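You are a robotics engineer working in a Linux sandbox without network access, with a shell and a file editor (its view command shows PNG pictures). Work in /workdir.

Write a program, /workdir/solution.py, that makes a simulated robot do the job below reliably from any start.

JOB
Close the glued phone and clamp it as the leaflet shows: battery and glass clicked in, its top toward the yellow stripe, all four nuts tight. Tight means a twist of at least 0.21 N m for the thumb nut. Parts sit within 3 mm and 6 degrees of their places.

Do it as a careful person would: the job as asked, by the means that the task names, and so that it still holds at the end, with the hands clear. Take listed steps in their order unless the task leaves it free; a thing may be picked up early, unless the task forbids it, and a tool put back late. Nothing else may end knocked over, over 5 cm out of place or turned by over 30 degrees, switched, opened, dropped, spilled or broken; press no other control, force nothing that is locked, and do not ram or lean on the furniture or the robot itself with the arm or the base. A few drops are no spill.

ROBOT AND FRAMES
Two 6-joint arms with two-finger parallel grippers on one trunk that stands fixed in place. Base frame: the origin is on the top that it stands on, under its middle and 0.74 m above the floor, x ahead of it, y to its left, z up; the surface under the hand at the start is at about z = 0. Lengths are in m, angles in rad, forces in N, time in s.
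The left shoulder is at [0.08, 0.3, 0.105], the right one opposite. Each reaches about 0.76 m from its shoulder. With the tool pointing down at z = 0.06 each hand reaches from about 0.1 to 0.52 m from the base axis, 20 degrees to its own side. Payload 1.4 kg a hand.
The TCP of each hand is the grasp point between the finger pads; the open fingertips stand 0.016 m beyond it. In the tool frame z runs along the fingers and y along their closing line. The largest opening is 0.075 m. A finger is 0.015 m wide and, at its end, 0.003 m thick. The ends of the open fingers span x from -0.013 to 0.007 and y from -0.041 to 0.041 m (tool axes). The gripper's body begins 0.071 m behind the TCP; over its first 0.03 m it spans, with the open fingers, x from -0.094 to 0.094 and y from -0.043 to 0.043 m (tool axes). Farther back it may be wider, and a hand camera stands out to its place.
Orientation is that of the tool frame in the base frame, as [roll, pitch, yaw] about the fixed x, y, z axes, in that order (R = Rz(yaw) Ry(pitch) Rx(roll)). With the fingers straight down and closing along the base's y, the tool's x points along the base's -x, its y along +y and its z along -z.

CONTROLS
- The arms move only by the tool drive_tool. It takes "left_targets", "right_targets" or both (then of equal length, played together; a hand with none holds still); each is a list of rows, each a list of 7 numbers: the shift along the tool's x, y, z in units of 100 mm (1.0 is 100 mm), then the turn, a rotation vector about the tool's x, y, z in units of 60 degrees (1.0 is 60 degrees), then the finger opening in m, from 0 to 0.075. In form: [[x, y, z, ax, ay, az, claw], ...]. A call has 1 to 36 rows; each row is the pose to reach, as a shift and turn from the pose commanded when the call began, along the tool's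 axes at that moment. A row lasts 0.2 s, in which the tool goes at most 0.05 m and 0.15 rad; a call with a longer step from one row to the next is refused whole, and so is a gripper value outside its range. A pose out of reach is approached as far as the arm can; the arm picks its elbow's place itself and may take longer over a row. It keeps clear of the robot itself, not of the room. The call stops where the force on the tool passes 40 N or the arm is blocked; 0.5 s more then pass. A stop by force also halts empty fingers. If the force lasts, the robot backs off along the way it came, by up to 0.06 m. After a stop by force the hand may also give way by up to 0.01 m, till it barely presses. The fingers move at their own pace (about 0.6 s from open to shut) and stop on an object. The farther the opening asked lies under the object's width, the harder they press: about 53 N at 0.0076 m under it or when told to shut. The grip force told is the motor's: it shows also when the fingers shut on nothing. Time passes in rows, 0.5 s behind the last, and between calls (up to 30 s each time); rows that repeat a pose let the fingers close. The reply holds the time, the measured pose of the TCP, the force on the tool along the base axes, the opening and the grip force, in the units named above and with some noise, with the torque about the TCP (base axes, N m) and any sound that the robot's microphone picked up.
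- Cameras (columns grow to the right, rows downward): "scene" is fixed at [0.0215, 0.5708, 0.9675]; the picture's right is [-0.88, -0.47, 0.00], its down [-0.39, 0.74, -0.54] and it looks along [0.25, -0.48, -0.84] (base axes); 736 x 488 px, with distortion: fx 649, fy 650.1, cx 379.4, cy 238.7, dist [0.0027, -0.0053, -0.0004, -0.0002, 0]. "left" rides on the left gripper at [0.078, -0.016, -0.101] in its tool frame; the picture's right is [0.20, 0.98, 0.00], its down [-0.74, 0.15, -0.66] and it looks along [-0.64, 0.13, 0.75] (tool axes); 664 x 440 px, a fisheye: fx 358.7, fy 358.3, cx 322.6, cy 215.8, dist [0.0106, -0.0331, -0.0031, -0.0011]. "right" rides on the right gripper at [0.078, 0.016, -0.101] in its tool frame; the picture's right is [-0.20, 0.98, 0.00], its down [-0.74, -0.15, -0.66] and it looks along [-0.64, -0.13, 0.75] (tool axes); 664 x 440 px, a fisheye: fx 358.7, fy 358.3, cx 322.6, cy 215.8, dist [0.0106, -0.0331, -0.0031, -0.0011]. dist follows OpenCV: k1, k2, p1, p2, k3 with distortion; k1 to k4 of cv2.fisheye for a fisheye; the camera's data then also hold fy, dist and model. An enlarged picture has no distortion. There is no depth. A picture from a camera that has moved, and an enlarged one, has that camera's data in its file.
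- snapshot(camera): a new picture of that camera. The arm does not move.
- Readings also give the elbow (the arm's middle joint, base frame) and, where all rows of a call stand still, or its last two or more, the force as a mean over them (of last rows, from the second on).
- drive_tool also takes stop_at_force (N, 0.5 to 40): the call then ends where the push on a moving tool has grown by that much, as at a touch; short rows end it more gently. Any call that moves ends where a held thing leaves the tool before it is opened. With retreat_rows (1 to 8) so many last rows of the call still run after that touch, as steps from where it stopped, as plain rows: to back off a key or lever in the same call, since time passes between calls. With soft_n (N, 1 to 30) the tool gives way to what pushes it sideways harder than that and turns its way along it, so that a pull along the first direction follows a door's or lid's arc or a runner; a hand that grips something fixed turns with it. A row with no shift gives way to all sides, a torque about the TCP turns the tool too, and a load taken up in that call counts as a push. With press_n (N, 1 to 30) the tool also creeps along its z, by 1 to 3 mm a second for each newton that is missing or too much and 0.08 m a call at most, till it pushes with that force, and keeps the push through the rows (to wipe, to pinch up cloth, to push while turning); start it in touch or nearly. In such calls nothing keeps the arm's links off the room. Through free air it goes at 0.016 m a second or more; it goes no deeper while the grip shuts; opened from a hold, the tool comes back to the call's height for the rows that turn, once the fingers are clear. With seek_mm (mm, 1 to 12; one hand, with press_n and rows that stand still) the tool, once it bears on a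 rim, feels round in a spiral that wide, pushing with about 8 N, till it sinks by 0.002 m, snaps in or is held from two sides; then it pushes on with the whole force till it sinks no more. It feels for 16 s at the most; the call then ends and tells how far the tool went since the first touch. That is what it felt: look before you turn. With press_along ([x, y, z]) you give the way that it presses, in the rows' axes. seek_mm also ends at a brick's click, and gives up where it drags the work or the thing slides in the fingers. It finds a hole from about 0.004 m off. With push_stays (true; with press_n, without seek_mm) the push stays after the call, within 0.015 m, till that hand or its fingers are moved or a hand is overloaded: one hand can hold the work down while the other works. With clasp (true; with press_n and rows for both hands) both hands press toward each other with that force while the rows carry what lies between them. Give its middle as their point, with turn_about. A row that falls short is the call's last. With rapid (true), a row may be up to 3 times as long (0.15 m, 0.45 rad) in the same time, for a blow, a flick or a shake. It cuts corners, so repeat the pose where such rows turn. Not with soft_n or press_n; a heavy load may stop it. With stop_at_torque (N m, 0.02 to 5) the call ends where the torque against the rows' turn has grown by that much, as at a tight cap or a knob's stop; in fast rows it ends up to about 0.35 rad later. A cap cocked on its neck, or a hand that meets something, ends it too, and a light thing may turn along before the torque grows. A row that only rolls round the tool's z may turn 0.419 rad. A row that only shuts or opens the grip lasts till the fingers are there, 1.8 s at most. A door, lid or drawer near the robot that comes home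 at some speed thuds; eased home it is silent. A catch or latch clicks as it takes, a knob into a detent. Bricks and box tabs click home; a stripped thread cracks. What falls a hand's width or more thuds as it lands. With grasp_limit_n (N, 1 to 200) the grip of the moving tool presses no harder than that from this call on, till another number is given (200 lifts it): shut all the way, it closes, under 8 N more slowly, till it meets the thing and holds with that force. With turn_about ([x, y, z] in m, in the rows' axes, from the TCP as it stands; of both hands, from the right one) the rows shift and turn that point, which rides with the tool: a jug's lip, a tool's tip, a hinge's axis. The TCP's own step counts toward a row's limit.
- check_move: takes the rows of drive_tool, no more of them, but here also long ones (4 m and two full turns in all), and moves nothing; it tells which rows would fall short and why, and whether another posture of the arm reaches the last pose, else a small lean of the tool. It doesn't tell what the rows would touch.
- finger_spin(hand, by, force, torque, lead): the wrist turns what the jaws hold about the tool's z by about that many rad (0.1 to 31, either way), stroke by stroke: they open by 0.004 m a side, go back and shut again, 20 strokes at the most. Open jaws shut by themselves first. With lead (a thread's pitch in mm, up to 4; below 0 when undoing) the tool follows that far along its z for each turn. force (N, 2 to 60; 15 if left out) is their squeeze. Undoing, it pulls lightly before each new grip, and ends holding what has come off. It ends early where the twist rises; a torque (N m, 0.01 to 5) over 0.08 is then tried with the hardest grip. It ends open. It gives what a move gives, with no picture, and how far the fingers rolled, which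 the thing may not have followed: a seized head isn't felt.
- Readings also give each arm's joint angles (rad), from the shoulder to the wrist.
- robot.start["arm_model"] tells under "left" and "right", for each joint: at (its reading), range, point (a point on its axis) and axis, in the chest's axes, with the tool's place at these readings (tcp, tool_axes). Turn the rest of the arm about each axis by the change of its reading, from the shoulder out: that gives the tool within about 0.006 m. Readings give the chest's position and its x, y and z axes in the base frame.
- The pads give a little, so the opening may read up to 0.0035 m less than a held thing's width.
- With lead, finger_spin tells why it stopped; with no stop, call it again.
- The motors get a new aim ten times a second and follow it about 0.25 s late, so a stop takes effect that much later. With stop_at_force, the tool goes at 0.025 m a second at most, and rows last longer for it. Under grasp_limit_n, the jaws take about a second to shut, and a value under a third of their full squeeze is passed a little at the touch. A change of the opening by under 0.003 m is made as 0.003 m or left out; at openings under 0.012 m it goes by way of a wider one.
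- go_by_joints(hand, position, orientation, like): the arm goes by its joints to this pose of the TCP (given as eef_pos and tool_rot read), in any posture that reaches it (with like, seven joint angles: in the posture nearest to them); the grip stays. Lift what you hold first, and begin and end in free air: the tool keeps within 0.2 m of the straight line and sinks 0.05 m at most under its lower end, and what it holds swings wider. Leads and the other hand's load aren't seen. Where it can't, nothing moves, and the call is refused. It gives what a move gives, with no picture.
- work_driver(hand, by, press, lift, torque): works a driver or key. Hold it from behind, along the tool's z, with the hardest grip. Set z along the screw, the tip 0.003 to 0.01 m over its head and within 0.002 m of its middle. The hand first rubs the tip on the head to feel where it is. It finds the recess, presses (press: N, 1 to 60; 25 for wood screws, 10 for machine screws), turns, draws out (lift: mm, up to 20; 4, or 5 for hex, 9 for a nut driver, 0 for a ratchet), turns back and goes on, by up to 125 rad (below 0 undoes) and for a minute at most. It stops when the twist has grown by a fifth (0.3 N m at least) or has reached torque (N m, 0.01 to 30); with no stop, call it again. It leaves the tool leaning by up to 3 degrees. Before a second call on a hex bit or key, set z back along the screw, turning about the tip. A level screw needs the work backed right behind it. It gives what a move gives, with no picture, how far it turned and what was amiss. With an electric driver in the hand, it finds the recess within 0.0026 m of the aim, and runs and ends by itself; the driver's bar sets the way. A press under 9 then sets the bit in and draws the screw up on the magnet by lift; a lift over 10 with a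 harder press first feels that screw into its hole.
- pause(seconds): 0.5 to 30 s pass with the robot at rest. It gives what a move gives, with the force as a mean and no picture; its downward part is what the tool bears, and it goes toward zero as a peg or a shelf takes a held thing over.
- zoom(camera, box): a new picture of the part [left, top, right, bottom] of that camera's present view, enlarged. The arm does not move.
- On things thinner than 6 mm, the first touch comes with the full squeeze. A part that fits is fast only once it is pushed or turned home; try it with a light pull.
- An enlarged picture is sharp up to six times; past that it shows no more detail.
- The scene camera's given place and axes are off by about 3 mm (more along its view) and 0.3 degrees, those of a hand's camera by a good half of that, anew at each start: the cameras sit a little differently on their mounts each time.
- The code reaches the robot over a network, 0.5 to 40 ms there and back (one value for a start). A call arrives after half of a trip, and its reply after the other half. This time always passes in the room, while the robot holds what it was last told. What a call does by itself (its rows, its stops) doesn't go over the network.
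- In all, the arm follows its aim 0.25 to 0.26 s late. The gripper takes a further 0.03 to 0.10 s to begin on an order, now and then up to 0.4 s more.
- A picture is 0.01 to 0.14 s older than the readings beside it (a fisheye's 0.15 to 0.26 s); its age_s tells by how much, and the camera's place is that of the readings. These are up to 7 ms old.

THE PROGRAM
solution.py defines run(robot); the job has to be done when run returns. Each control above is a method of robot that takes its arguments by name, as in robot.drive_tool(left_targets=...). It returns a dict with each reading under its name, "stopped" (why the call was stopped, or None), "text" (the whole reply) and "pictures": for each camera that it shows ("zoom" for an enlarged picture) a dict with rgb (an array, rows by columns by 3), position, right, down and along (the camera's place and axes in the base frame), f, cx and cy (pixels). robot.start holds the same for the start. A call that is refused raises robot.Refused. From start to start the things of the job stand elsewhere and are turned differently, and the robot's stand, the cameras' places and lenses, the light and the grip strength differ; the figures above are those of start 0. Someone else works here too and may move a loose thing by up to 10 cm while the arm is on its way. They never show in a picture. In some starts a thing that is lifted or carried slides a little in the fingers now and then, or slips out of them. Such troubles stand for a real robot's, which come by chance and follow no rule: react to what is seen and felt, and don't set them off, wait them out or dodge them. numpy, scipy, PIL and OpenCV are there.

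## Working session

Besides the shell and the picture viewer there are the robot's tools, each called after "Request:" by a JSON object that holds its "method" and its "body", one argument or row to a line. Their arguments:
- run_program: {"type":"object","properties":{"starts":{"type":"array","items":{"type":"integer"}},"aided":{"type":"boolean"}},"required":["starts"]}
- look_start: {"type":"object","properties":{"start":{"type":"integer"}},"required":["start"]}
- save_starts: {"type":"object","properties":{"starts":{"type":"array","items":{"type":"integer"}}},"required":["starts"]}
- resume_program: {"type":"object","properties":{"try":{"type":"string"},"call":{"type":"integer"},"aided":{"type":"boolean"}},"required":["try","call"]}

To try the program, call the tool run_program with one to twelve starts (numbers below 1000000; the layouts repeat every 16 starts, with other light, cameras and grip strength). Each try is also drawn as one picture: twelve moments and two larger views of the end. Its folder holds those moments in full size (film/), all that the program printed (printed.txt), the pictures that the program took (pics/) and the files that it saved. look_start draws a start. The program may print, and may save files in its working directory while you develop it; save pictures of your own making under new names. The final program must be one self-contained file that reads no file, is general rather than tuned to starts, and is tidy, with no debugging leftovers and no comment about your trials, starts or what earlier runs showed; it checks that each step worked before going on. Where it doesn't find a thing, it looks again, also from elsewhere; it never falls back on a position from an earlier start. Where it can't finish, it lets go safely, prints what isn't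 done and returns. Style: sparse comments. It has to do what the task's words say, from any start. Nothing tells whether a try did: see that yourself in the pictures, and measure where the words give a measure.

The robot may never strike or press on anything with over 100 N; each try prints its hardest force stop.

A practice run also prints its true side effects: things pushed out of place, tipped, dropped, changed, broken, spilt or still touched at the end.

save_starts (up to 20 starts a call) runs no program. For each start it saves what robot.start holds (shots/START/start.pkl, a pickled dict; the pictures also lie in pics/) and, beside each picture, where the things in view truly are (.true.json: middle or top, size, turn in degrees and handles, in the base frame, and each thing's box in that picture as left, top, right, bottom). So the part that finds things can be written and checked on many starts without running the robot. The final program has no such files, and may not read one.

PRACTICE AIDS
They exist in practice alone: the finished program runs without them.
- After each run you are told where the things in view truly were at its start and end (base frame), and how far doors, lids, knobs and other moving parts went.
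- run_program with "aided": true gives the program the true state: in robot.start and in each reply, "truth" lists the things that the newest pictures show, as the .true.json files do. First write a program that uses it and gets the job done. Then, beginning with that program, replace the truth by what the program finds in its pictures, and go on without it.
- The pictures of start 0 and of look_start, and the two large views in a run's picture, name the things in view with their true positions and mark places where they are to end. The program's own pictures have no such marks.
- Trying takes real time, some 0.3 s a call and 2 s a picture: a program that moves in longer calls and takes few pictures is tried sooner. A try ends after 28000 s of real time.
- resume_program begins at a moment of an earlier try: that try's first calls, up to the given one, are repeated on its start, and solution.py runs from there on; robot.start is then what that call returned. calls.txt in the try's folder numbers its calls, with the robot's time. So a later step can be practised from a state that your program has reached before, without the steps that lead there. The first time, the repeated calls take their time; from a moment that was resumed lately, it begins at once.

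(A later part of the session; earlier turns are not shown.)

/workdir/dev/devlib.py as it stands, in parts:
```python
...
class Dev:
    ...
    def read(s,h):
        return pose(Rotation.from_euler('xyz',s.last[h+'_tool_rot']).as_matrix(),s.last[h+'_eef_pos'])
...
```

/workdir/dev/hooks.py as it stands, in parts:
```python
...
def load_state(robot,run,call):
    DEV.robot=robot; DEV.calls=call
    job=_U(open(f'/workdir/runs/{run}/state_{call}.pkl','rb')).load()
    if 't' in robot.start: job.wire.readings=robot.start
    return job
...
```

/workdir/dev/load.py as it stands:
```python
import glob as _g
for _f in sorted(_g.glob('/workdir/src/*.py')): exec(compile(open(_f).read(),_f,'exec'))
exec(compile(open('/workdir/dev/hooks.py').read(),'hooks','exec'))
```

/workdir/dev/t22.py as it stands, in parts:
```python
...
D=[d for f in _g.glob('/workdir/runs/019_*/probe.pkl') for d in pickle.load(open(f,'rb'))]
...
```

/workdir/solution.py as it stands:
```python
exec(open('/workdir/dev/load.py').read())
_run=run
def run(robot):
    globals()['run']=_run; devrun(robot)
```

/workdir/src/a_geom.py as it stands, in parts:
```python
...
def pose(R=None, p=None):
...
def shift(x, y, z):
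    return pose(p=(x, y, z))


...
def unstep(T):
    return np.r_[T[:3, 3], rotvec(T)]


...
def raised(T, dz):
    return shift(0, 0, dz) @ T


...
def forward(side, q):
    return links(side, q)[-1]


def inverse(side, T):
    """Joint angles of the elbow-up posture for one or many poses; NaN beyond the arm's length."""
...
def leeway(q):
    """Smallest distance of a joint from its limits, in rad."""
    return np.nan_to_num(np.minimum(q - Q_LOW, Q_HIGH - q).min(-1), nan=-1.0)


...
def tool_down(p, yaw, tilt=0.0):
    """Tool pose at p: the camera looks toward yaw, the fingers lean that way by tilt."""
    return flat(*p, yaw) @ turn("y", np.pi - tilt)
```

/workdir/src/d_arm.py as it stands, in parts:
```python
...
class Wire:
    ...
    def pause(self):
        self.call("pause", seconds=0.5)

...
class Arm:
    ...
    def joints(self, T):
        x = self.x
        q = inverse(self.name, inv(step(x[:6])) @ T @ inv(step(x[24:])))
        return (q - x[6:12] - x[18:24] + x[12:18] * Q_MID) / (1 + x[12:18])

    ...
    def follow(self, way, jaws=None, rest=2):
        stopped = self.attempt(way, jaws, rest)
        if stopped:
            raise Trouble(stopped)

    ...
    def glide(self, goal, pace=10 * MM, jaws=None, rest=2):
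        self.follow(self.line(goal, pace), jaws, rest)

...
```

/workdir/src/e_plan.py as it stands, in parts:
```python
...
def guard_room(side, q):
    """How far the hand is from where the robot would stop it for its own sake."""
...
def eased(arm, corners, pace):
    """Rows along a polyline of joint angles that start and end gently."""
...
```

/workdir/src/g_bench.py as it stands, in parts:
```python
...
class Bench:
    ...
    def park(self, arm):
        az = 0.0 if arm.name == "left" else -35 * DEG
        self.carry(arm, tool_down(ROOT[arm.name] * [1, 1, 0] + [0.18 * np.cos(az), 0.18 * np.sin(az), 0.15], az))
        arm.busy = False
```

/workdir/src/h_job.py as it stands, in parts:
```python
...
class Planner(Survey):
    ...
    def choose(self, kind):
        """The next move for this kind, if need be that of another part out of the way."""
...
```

View /workdir/pics/a.png

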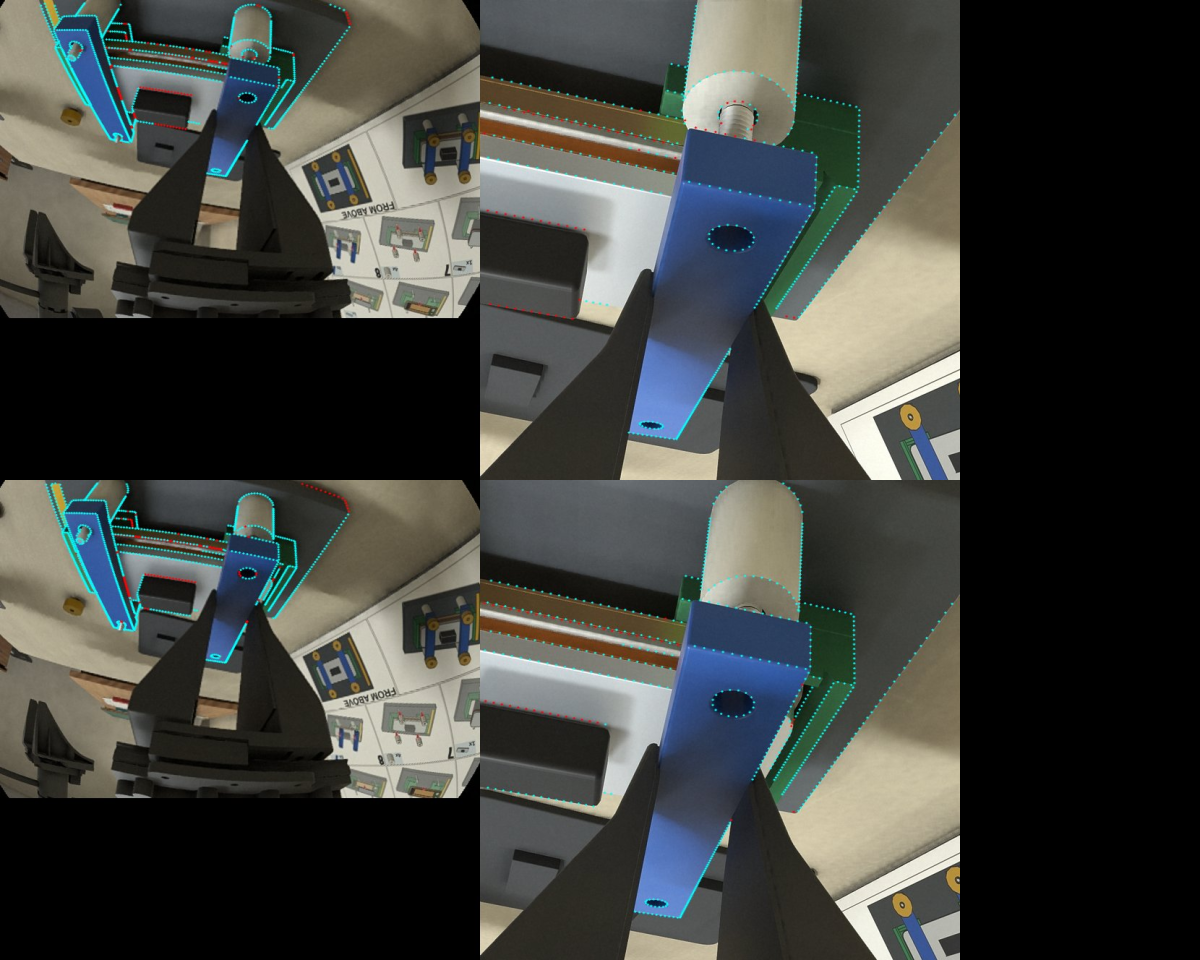

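```bash
cd /workdir; cat > dev/t29.py <<'E'
exec(open('/workdir/dev/load.py').read())
class R:
    start={}
def st(run,call): return load_state(R(),run,call)
for run,call,kind in [('021_start51',531,SLEEVE),('021_start51',617,SLEEVE),('021_start45',149,CRADLE)]:
    job=st(run,call); m=job.choose(kind); arm=m.arm
    print(run,call,m.arm.name,m.grip.tilt/DEG,m.cost)
    for lift in (0,10,20,30,40,50):
        T=raised(m.part.pose@m.way_in@m.grip.pose,lift*MM); q=arm.joints(T[None])
        print(lift,(q[0]/DEG).round(1),(guard_room(arm.name,q)/MM).round(1),(forward(arm.name,q[0])[:3,3]/MM).round())
E
python3 dev/t29.py; grep -l check_move dev/*.py; ls runs | sed 's/_start.*//' | uniq -c | tr '\n' ' '
```

```text
021_start51 531 right 14.999999999999998 0.6944444444444443
0 [ -3.2 -26.9 145.6  48.6  -6.4 -29.2] [26.] [ 220. -312.   31.]
10 [ -3.2 -27.6 143.6  51.3  -6.4 -29.3] [27.] [ 220. -312.   41.]
20 [ -3.3 -28.1 141.5  53.8  -6.4 -29.3] [28.4] [ 220. -312.   51.]
30 [ -3.3 -28.5 139.4  56.3  -6.4 -29.3] [30.3] [ 220. -312.   61.]
40 [ -3.3 -28.8 137.3  58.7  -6.4 -29.3] [32.4] [ 220. -312.   71.]
50 [ -3.3 -28.9 135.1  61.1  -6.4 -29.3] [34.9] [ 220. -312.   81.]
021_start51 617 right 20.0 1.234567901234568
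0 [ -6.5 -31.6 148.4  47.1  -9.6 -31.6] [28.9] [ 218. -313.   30.]
10 [ -6.5 -32.2 146.4  49.8  -9.6 -31.6] [29.2] [ 218. -313.   40.]
20 [ -6.5 -32.7 144.3  52.3  -9.6 -31.6] [29.9] [ 218. -313.   50.]
30 [ -6.5 -33.  142.1  54.8  -9.6 -31.6] [31.2] [ 218. -313.   60.]
40 [ -6.5 -33.2 139.9  57.1  -9.6 -31.6] [33.] [ 218. -313.   70.]
50 [ -6.5 -33.3 137.7  59.4  -9.6 -31.6] [35.2] [ 218. -313.   80.]
021_start45 149 right 0.0 0.0
0 [-47.5 -21.  144.8  56.6  -1.7 105.7] [24.7] [ 211. -395.   26.]
10 [-47.5 -21.9 143.   59.3  -1.7 105.7] [23.7] [ 211. -395.   36.]
20 [-47.5 -22.6 141.1  61.9  -1.7 105.7] [23.8] [ 211. -395.   46.]
30 [-47.5 -23.2 139.1  64.5  -1.7 105.7] [25.] [ 212. -396.   56.]
40 [-47.5 -23.7 137.1  67.   -1.7 105.7] [27.3] [ 212. -396.   66.]
50 [-47.5 -24.1 135.   69.4  -1.7 105.7] [30.6] [ 212. -396.   76.]
      1 002       1 003       2 004       8 005       3 006       4 007       3 008       2 009       3 010       1 011       4 012       1 013       1 014       1 015       1 016      12 017       1 018       2 019       2 020      12 021       1 tmp 
```

```bash
cd /workdir; cat dev/t22.py dev/t23.py dev/t24.py; ls runs/018* runs/019*; grep -rl check_move runs/*/calls.txt
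```

```text
exec(open('/workdir/dev/load.py').read())
import re,collections
D=[d for f in _g.glob('/workdir/runs/019_*/probe.pkl') for d in pickle.load(open(f,'rb'))]
why=collections.Counter(); R=[]
for name,az,roll,tilt,z,rs,txt in D:
    m=re.search(r'\(row (\d+): ([^;]*); short by ([\d.]+) m',txt)
    why[m.group(2) if m else txt[:40]]+=1
    if m and 'body' in m.group(2) and int(m.group(1))>4: R.append((name=='left',az,roll,tilt,z,rs[int(m.group(1))-4]+float(m.group(3))))
R=np.array(R)
if __name__=='__main__':
    print(why,len(R))
    import matplotlib; matplotlib.use('Agg'); import matplotlib.pyplot as plt
    f,ax=plt.subplots(2,4,figsize=(18,9))
    for a,t in zip(ax.flat,(-40,-35,-30,-25,-15,0,15,30)):
        S=R[R[:,3]==t]; c=a.scatter(S[:,2],S[:,5],c=S[:,4],cmap='jet',vmin=0,vmax=.14,s=20+abs(S[:,1])); a.set_title(t); a.grid()
    plt.savefig('/tmp/a.png')
__name__='x'
exec(open('/workdir/dev/t22.py').read())
from scipy.optimize import least_squares
for t in (-40,-35,-30,-25,-15,0,15,30):
    S=R[(R[:,3]==t)&(R[:,4]<0.02)]; S=S[np.argsort(abs(S[:,2]))]; print(t,' '.join(f'{abs(s[2]):.0f}:{s[5]*1000:.0f}' for s in S))
for z in (0.03,0.06,0.1,0.14):
    S=R[(R[:,3]==0)&(R[:,4]==z)]; S=S[np.argsort(abs(S[:,2]))]; print('z',z,' '.join(f'{abs(s[2]):.0f}:{s[5]*1000:.0f}' for s in S))
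T=np.array([tool_down([r[5],0,r[4]],r[2]*DEG,r[3]*DEG)@shift(0,0,-TIP) for r in R])
def gap(p):
    h=p[0]; S=p[1:].reshape(-1,4); C=np.vstack([S[:,:3],S[:,:3]*[1,-1,1]]); rad=np.r_[S[:,3],S[:,3]]
    X=C@np.swapaxes(T[:,:3,:3],1,2)+T[:,None,:3,3]*1000
    return (np.sqrt(X[...,0]**2+X[...,1]**2+np.maximum(X[...,2]-h,0)**2)-rad).min(1)
rng=np.random.default_rng(0)
for n in (2,3,4):
    best=None
    for k in range(30):
        p=np.r_[120,np.c_[rng.uniform(-80,50,n),rng.uniform(0,40,n),rng.uniform(-150,0,n),rng.uniform(60,100,n)].ravel()]
        r=least_squares(gap,p,loss='soft_l1',f_scale=2)
        if best is None or r.cost<best.cost: best=r
    print(n,best.x.round(),np.percentile(best.fun,[1,5,25,50,75,95,99]))
o=np.argsort(-best.fun)[:14]; print(np.c_[R[o,:4],R[o,4:]*1000,best.fun[o]].round())
__name__='x'
exec(open('/workdir/dev/t22.py').read())
from scipy.optimize import least_squares
R=R[~((R[:,5]>0.16)&(abs(R[:,2])>60)&(R[:,3]<=0)&((R[:,4]>0.05)|(R[:,3]<-30)))]
F=[(name=='left',az,roll,tilt,z,rs[-1]) for name,az,roll,tilt,z,rs,txt in D if 'every row' in txt]
n0=len(R); R=np.vstack([R,F])
T=np.array([tool_down([r[5]*np.cos(r[1]*DEG),r[5]*np.sin(r[1]*DEG),r[4]],(r[1]+r[2])*DEG,r[3]*DEG)@shift(0,0,-TIP) for r in R])
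Q=inverse('left',shift(0.06,0.3,0)@T)
def parts(p):
    a,b,c,u0,ru,sl=p[:6]; S=p[6:].reshape(-1,4); C=np.vstack([S[:,:3],S[:,:3]*[1,-1,1]]); rad=np.r_[S[:,3],S[:,3]]
    X=C@np.swapaxes(T[:,:3,:3],1,2)+T[:,None,:3,3]*1000
    dd=np.stack([abs(X[...,0])-a,abs(X[...,1])-b+sl/100*(X[...,2]-20),X[...,2]-c]); box=np.linalg.norm(np.maximum(dd,0),axis=0)+np.minimum(dd.max(0),0)
    ca,sa=np.cos(Q[:,:1]),np.sin(Q[:,:1]); u=X[...,0]*ca+X[...,1]*sa-20; v=-X[...,0]*sa+X[...,1]*ca; w=X[...,2]-105
    t=np.clip(u*np.sin(Q[:,1:2])+w*np.cos(Q[:,1:2]),u0,264); up=np.sqrt((u-t*np.sin(Q[:,1:2]))**2+v**2+(w-t*np.cos(Q[:,1:2]))**2)-ru
    return np.stack([box,up],1)-rad
def gap(p):
    g=parts(p).min((1,2)); g[n0:]=np.minimum(g[n0:],0); return np.r_[g,0.3*(p[:6]-P0)]
P0=np.array([36,100,70,0,30.,0])
rng=np.random.default_rng(0)
G0=np.array([[0,37,0,15],[-55,41,-63,30],[-3,45,-60,25],[94,21,-120,20],[-20,40,-30,20],[60,21,-90,20],[-44,0,-130,45]],float)
for n in (4,5,6,7):
    best=None
    for k in range(25):
        p=np.r_[P0+rng.normal(size=6)*5,(G0[:n]+rng.normal(size=(n,4))*10).ravel()]
        lo=np.r_[[-100]*6,[-120,-1,-220,0]*n]; hi=np.r_[[200]*6,[130,70,30,90]*n]; r=least_squares(gap,np.clip(p,lo+1,hi-1),bounds=(lo,hi),loss='soft_l1',f_scale=2,max_nfev=80)
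        if best is None or r.cost<best.cost: best=r
    print(n,best.x[:6].round(),best.x[6:].reshape(-1,4).round().tolist(),np.percentile(best.fun[:n0],[1,5,25,50,75,95,99]),flush=True)
    G=parts(best.x)[:n0]; print(collections.Counter((int(i//(2*n)),int(i%n)) for i in G.reshape(len(G),-1).argmin(1)))
o=np.argsort(-abs(best.fun[:len(R)]))[:10]; print(np.c_[R[o,:4],R[o,4:]*1000,best.fun[o]].round())
runs/018_start13:
calls.txt
film
film.png
log.txt
pics
printed.txt
solution.py

runs/019_start10:
calls.txt
film
film.png
pics
printed.txt
probe.pkl
solution.py

runs/019_start13:
calls.txt
film
film.png
pics
printed.txt
probe.pkl
solution.py
runs/004_start0/calls.txt
runs/004_start1/calls.txt
runs/018_start13/calls.txt
runs/019_start10/calls.txt
runs/019_start13/calls.txt
```

```bash
cd /workdir; cat runs/019_start10/solution.py | tail -30; cat > dev/t30.py <<'E'
__name__='x'
exec(open('/workdir/dev/t22.py').read())
print(why)
for t in (0,15,30):
    S=R[(R[:,3]==t)&(abs(R[:,2])<50)]; S=S[np.argsort(S[:,4])]; print(t,' '.join(f'az{s[1]:.0f}r{s[2]:.0f}z{s[4]*1000:.0f}:{s[5]*1000:.0f}' for s in S))
print(D[3][-1]); print([d[-1] for d in D if 'every row' in d[-1]][0])
E
python3 dev/t30.py
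```

```text
exec(open('/workdir/dev/load.py').read())
import re
def run(robot):
    job=Job(robot); data=[]; rng=np.random.default_rng(int(abs(robot.start['left_eef_pos'][0])*1e4))
    for k in range(330):
        arm=job.arms[k%2]; root=ROOT[arm.name]*[1,1,0]
        az=rng.uniform(-100,100); roll=rng.uniform(-112,112); tilt=rng.choice([-40,-35,-30,-25,-15,0,0,15,30]); z=rng.choice([0.004,0.012,0.03,0.06,0.1,0.14])
        P=lambda r: tool_down(root+[r*np.cos(az*DEG),r*np.sin(az*DEG),z],(az+roll)*DEG,tilt*DEG)@shift(0,0,-TIP)
        rs=np.arange(0.24,0.03,-0.01); ok=leeway(inverse(arm.name,np.array([P(r) for r in rs])))>0
        if ok.sum()<4: continue
        rs=rs[ok]; A=P(rs[0]); q0,q1=inverse(arm.name,arm.command),inverse(arm.name,A)
        way=[forward(arm.name,q0+(q1-q0)*s) for s in (.25,.5,.75)]+[P(r) for r in rs]
        rows=[[*map(float,unstep(inv(arm.command)@X)/(UNITS*([100]*3+[60]*3))),0.04] for X in way]
        try: txt=robot.check_move(**{arm.name+'_targets':rows})['text']
        except robot.Refused as e: txt='REF '+str(e)
        data.append((arm.name,az,roll,tilt,z,rs,txt))
    pickle.dump(data,open('probe.pkl','wb'))
Counter({"the arm would meet the robot's body": 457, 'every row is in reach': 98, 'joint 6 at its end (1 is at the shoulder)': 11, 'joint 4 at its end (1 is at the shoulder)': 1})
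0 az63r-17z4:131 az24r-50z4:118 az-68r2z4:162 az18r-37z4:91 az63r7z4:154 az27r-32z4:154 az-65r34z4:92 az88r20z4:124 az69r-17z4:130 az-1r-22z4:164 az-41r-21z4:124 az-3r-49z4:106 az-33r43z4:127 az-63r-26z4:132 az-46r1z12:163 az-1r16z12:163 az-16r-18z12:125 az45r10z12:145 az-1r19z12:123 az-88r4z12:165 az84r31z12:133 az-33r9z12:166 az-47r15z12:164 az-13r31z12:154 az54r-12z30:159 az25r-42z30:124 az39r47z30:117 az-40r40z30:97 az39r39z30:114 az68r4z30:148 az90r5z30:146 az-1r42z30:98 az28r8z30:140 az32r8z30:160 az-49r-34z30:124 az35r37z60:114 az60r10z60:136 az-71r-7z60:118 az-32r-26z60:81 az2r36z60:91 az81r9z60:112 az31r37z60:115 az-75r-2z60:127 az46r9z100:66 az-65r-18z100:87 az34r-31z100:86 az73r-30z100:88 az-7r-6z100:69 az28r29z100:85 az-67r43z100:98 az-69r-30z100:86 az42r-14z100:71 az-87r39z100:94
15 az-32r-38z4:122 az-9r-15z4:198 az21r41z4:117 az61r48z4:161 az-77r43z4:144 az23r30z4:178 az5r11z4:199 az16r-6z4:201 az-71r-2z4:199 az-15r41z12:145 az51r36z12:159 az-68r-11z12:199 az-91r-34z30:138 az33r28z30:175 az23r37z30:115 az-19r-38z30:144 az23r22z60:90 az-59r-2z60:179 az29r-12z100:116 az-88r-36z100:90 az78r-20z100:105 az39r2z100:110 az43r-1z100:114 az-79r-11z100:68 az-18r-0z100:117 az-89r-28z100:84
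30 az-8r7z4:211 az-73r-36z4:174 az8r-7z4:211 az64r11z4:196 az-60r18z4:232 az35r-49z4:172 az8r-12z12:195 az-37r28z12:127 az51r-40z12:130 az-38r43z12:132 az40r-43z12:136 az-72r34z30:158 az-57r26z30:200 az67r-47z30:142 az56r-28z30:127 az-60r-36z30:151 az-46r30z60:178 az23r-9z60:218 az-1r-25z60:113 az12r50z100:108 az-62r-35z100:94
right hand would fall short: row 15, 16, 17, 18, 19, 20, 21, 22, 23, 24 (row 15: the arm would meet the robot's body; short by 0.005 m and 0.0 rad; no clear posture reaches the last pose from here)
every row is in reach
```

```bash
cd /workdir; cat > dev/t31.py <<'E'
__name__='x'
exec(open('/workdir/dev/t22.py').read())
S=R[(R[:,3]>=0)&(R[:,4]<0.07)]
import matplotlib; matplotlib.use('Agg'); import matplotlib.pyplot as plt
f,ax=plt.subplots(2,3,figsize=(16,9))
for j,t in enumerate((0,15,30)):
  for i,l in enumerate((1,0)):
    s=R[(R[:,3]==t)&(R[:,0]==l)]; ax[i,j].scatter(s[:,2],s[:,5],c=s[:,4],cmap='jet',vmin=0,vmax=.14,s=20+abs(s[:,1])); ax[i,j].set_title(f'{"left" if l else "right"} {t}'); ax[i,j].grid()
plt.savefig('/workdir/pics/a.png',dpi=70)
E
python3 dev/t31.py
```

```text
Traceback (most recent call last):
  File "/workdir/dev/t31.py", line 4, in <module>
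    import matplotlib; matplotlib.use('Agg'); import matplotlib.pyplot as plt
    ^^^^^^^^^^^^^^^^^
ModuleNotFoundError: No module named 'matplotlib'
```

View /workdir/pics/a.png

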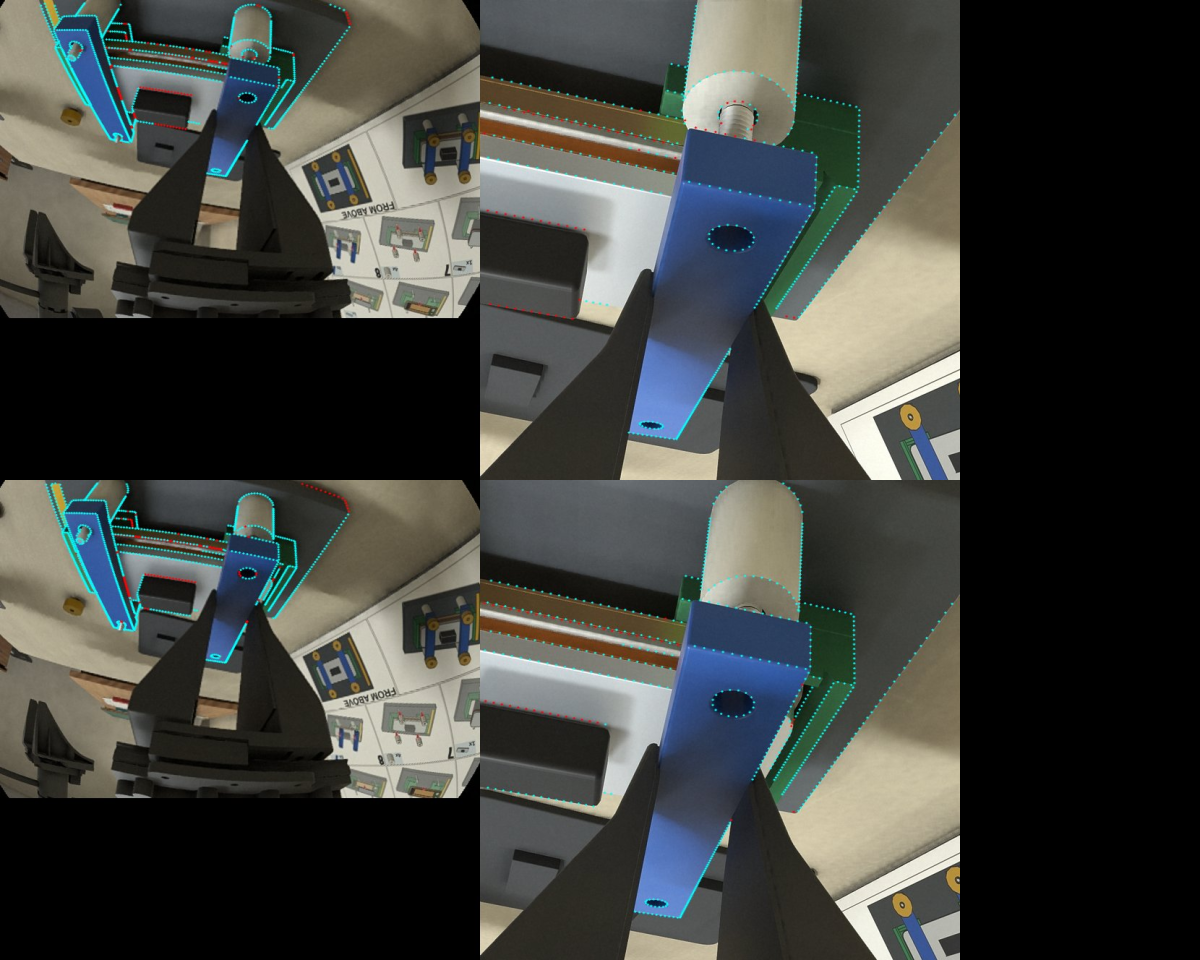

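```bash
cd /workdir; cat > solution.py <<'E'
exec(open('/workdir/dev/load.py').read())
import re
def rows_of(arm,way,w): return [[*map(float,unstep(inv(arm.command)@X)/(UNITS*([100]*3+[60]*3))),w] for X in way]
def run(robot):
    job=Job(robot); data=[]; rng=np.random.default_rng(int(abs(robot.start['left_eef_pos'][0]*1e4+robot.start['right_eef_pos'][1]*1e8)))
    for k in range(700):
        arm=job.arms[k%2]; root=ROOT[arm.name]*[1,1,0]
        az=rng.uniform(-105,105); roll=rng.uniform(-114,114); tilt=rng.uniform(-42,35); z=0.003+0.15*rng.uniform()**2; w=float(rng.choice([0.035,0.075]))
        P=lambda r: tool_down(root+[r*np.cos(az*DEG),r*np.sin(az*DEG),z],(az+roll)*DEG,tilt*DEG)@shift(0,0,-TIP)
        rs=np.arange(0.27,0.04,-0.0075); ok=leeway(inverse(arm.name,np.array([P(r) for r in rs])))>0
        if ok.sum()<4: continue
        rs=rs[ok]; A=P(rs[0]); q0,q1=inverse(arm.name,arm.command),inverse(arm.name,A)
        way=[forward(arm.name,q0+(q1-q0)*s) for s in (.25,.5,.75)]+[P(r) for r in rs]
        try: txt=robot.check_move(**{arm.name+'_targets':rows_of(arm,way,w)})['text']
        except robot.Refused as e: txt='REF '+str(e)
        data.append((arm.name,az,roll,tilt,z,w,rs,txt))
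    pickle.dump(data,open('probe.pkl','wb'))
    arm=job.arms[1]; root=ROOT['right']*[1,1,0]
    def show(tag):
        print(tag,arm.wire.readings['t'],(unstep(inv(arm.command)@arm.reading)/UNITS).round(1),((inverse('right',arm.command)-inverse('right',arm.reading))/DEG).round(2))
    arm.glide(tool_down(root+[0.2,0,0.08],0,15*DEG),0.03); show('there')
    way=[tool_down(root+[r,0,0.08],0,15*DEG) for r in np.arange(0.19,0.08,-0.02)]
    print(robot.check_move(right_targets=rows_of(arm,way,0.075)))
    r=arm.wire.call('drive_tool',right_targets=rows_of(arm,way,0.075)); print(r['text']); print([k for k in r])
    T=arm.reading; arm.command=T; show('short')
    try:
        r=arm.wire.call('go_by_joints',hand='right',position=arm.wire.readings['right_eef_pos'],orientation=arm.wire.readings['right_tool_rot'],like=arm.wire.readings['right_joint angles']); print(r['text'])
    except Trouble as e: print(e)
    show('joints'); arm.wire.pause(); show('pause'); arm.link=inverse('right',arm.reading)
    arm.glide(tool_down(root+[0.3,0,0.12],0,0),0.03); show('out')
    arm.glide(tool_down(root+[0.3,0.2,0.15],0.5,0),0.03); show('side')
    arm.glide(tool_down(root+[0.3,0,0.12],0,0),0.03); show('back')
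    for a in job.arms:
        job.park(a); a.follow(eased(a,[a.link,np.array([a.link[0],-30*DEG,75*DEG,60*DEG,0,0])],0.042)); print(a.name,a.pose[:3,3],a.force)
E
```

```text
(no output)
```

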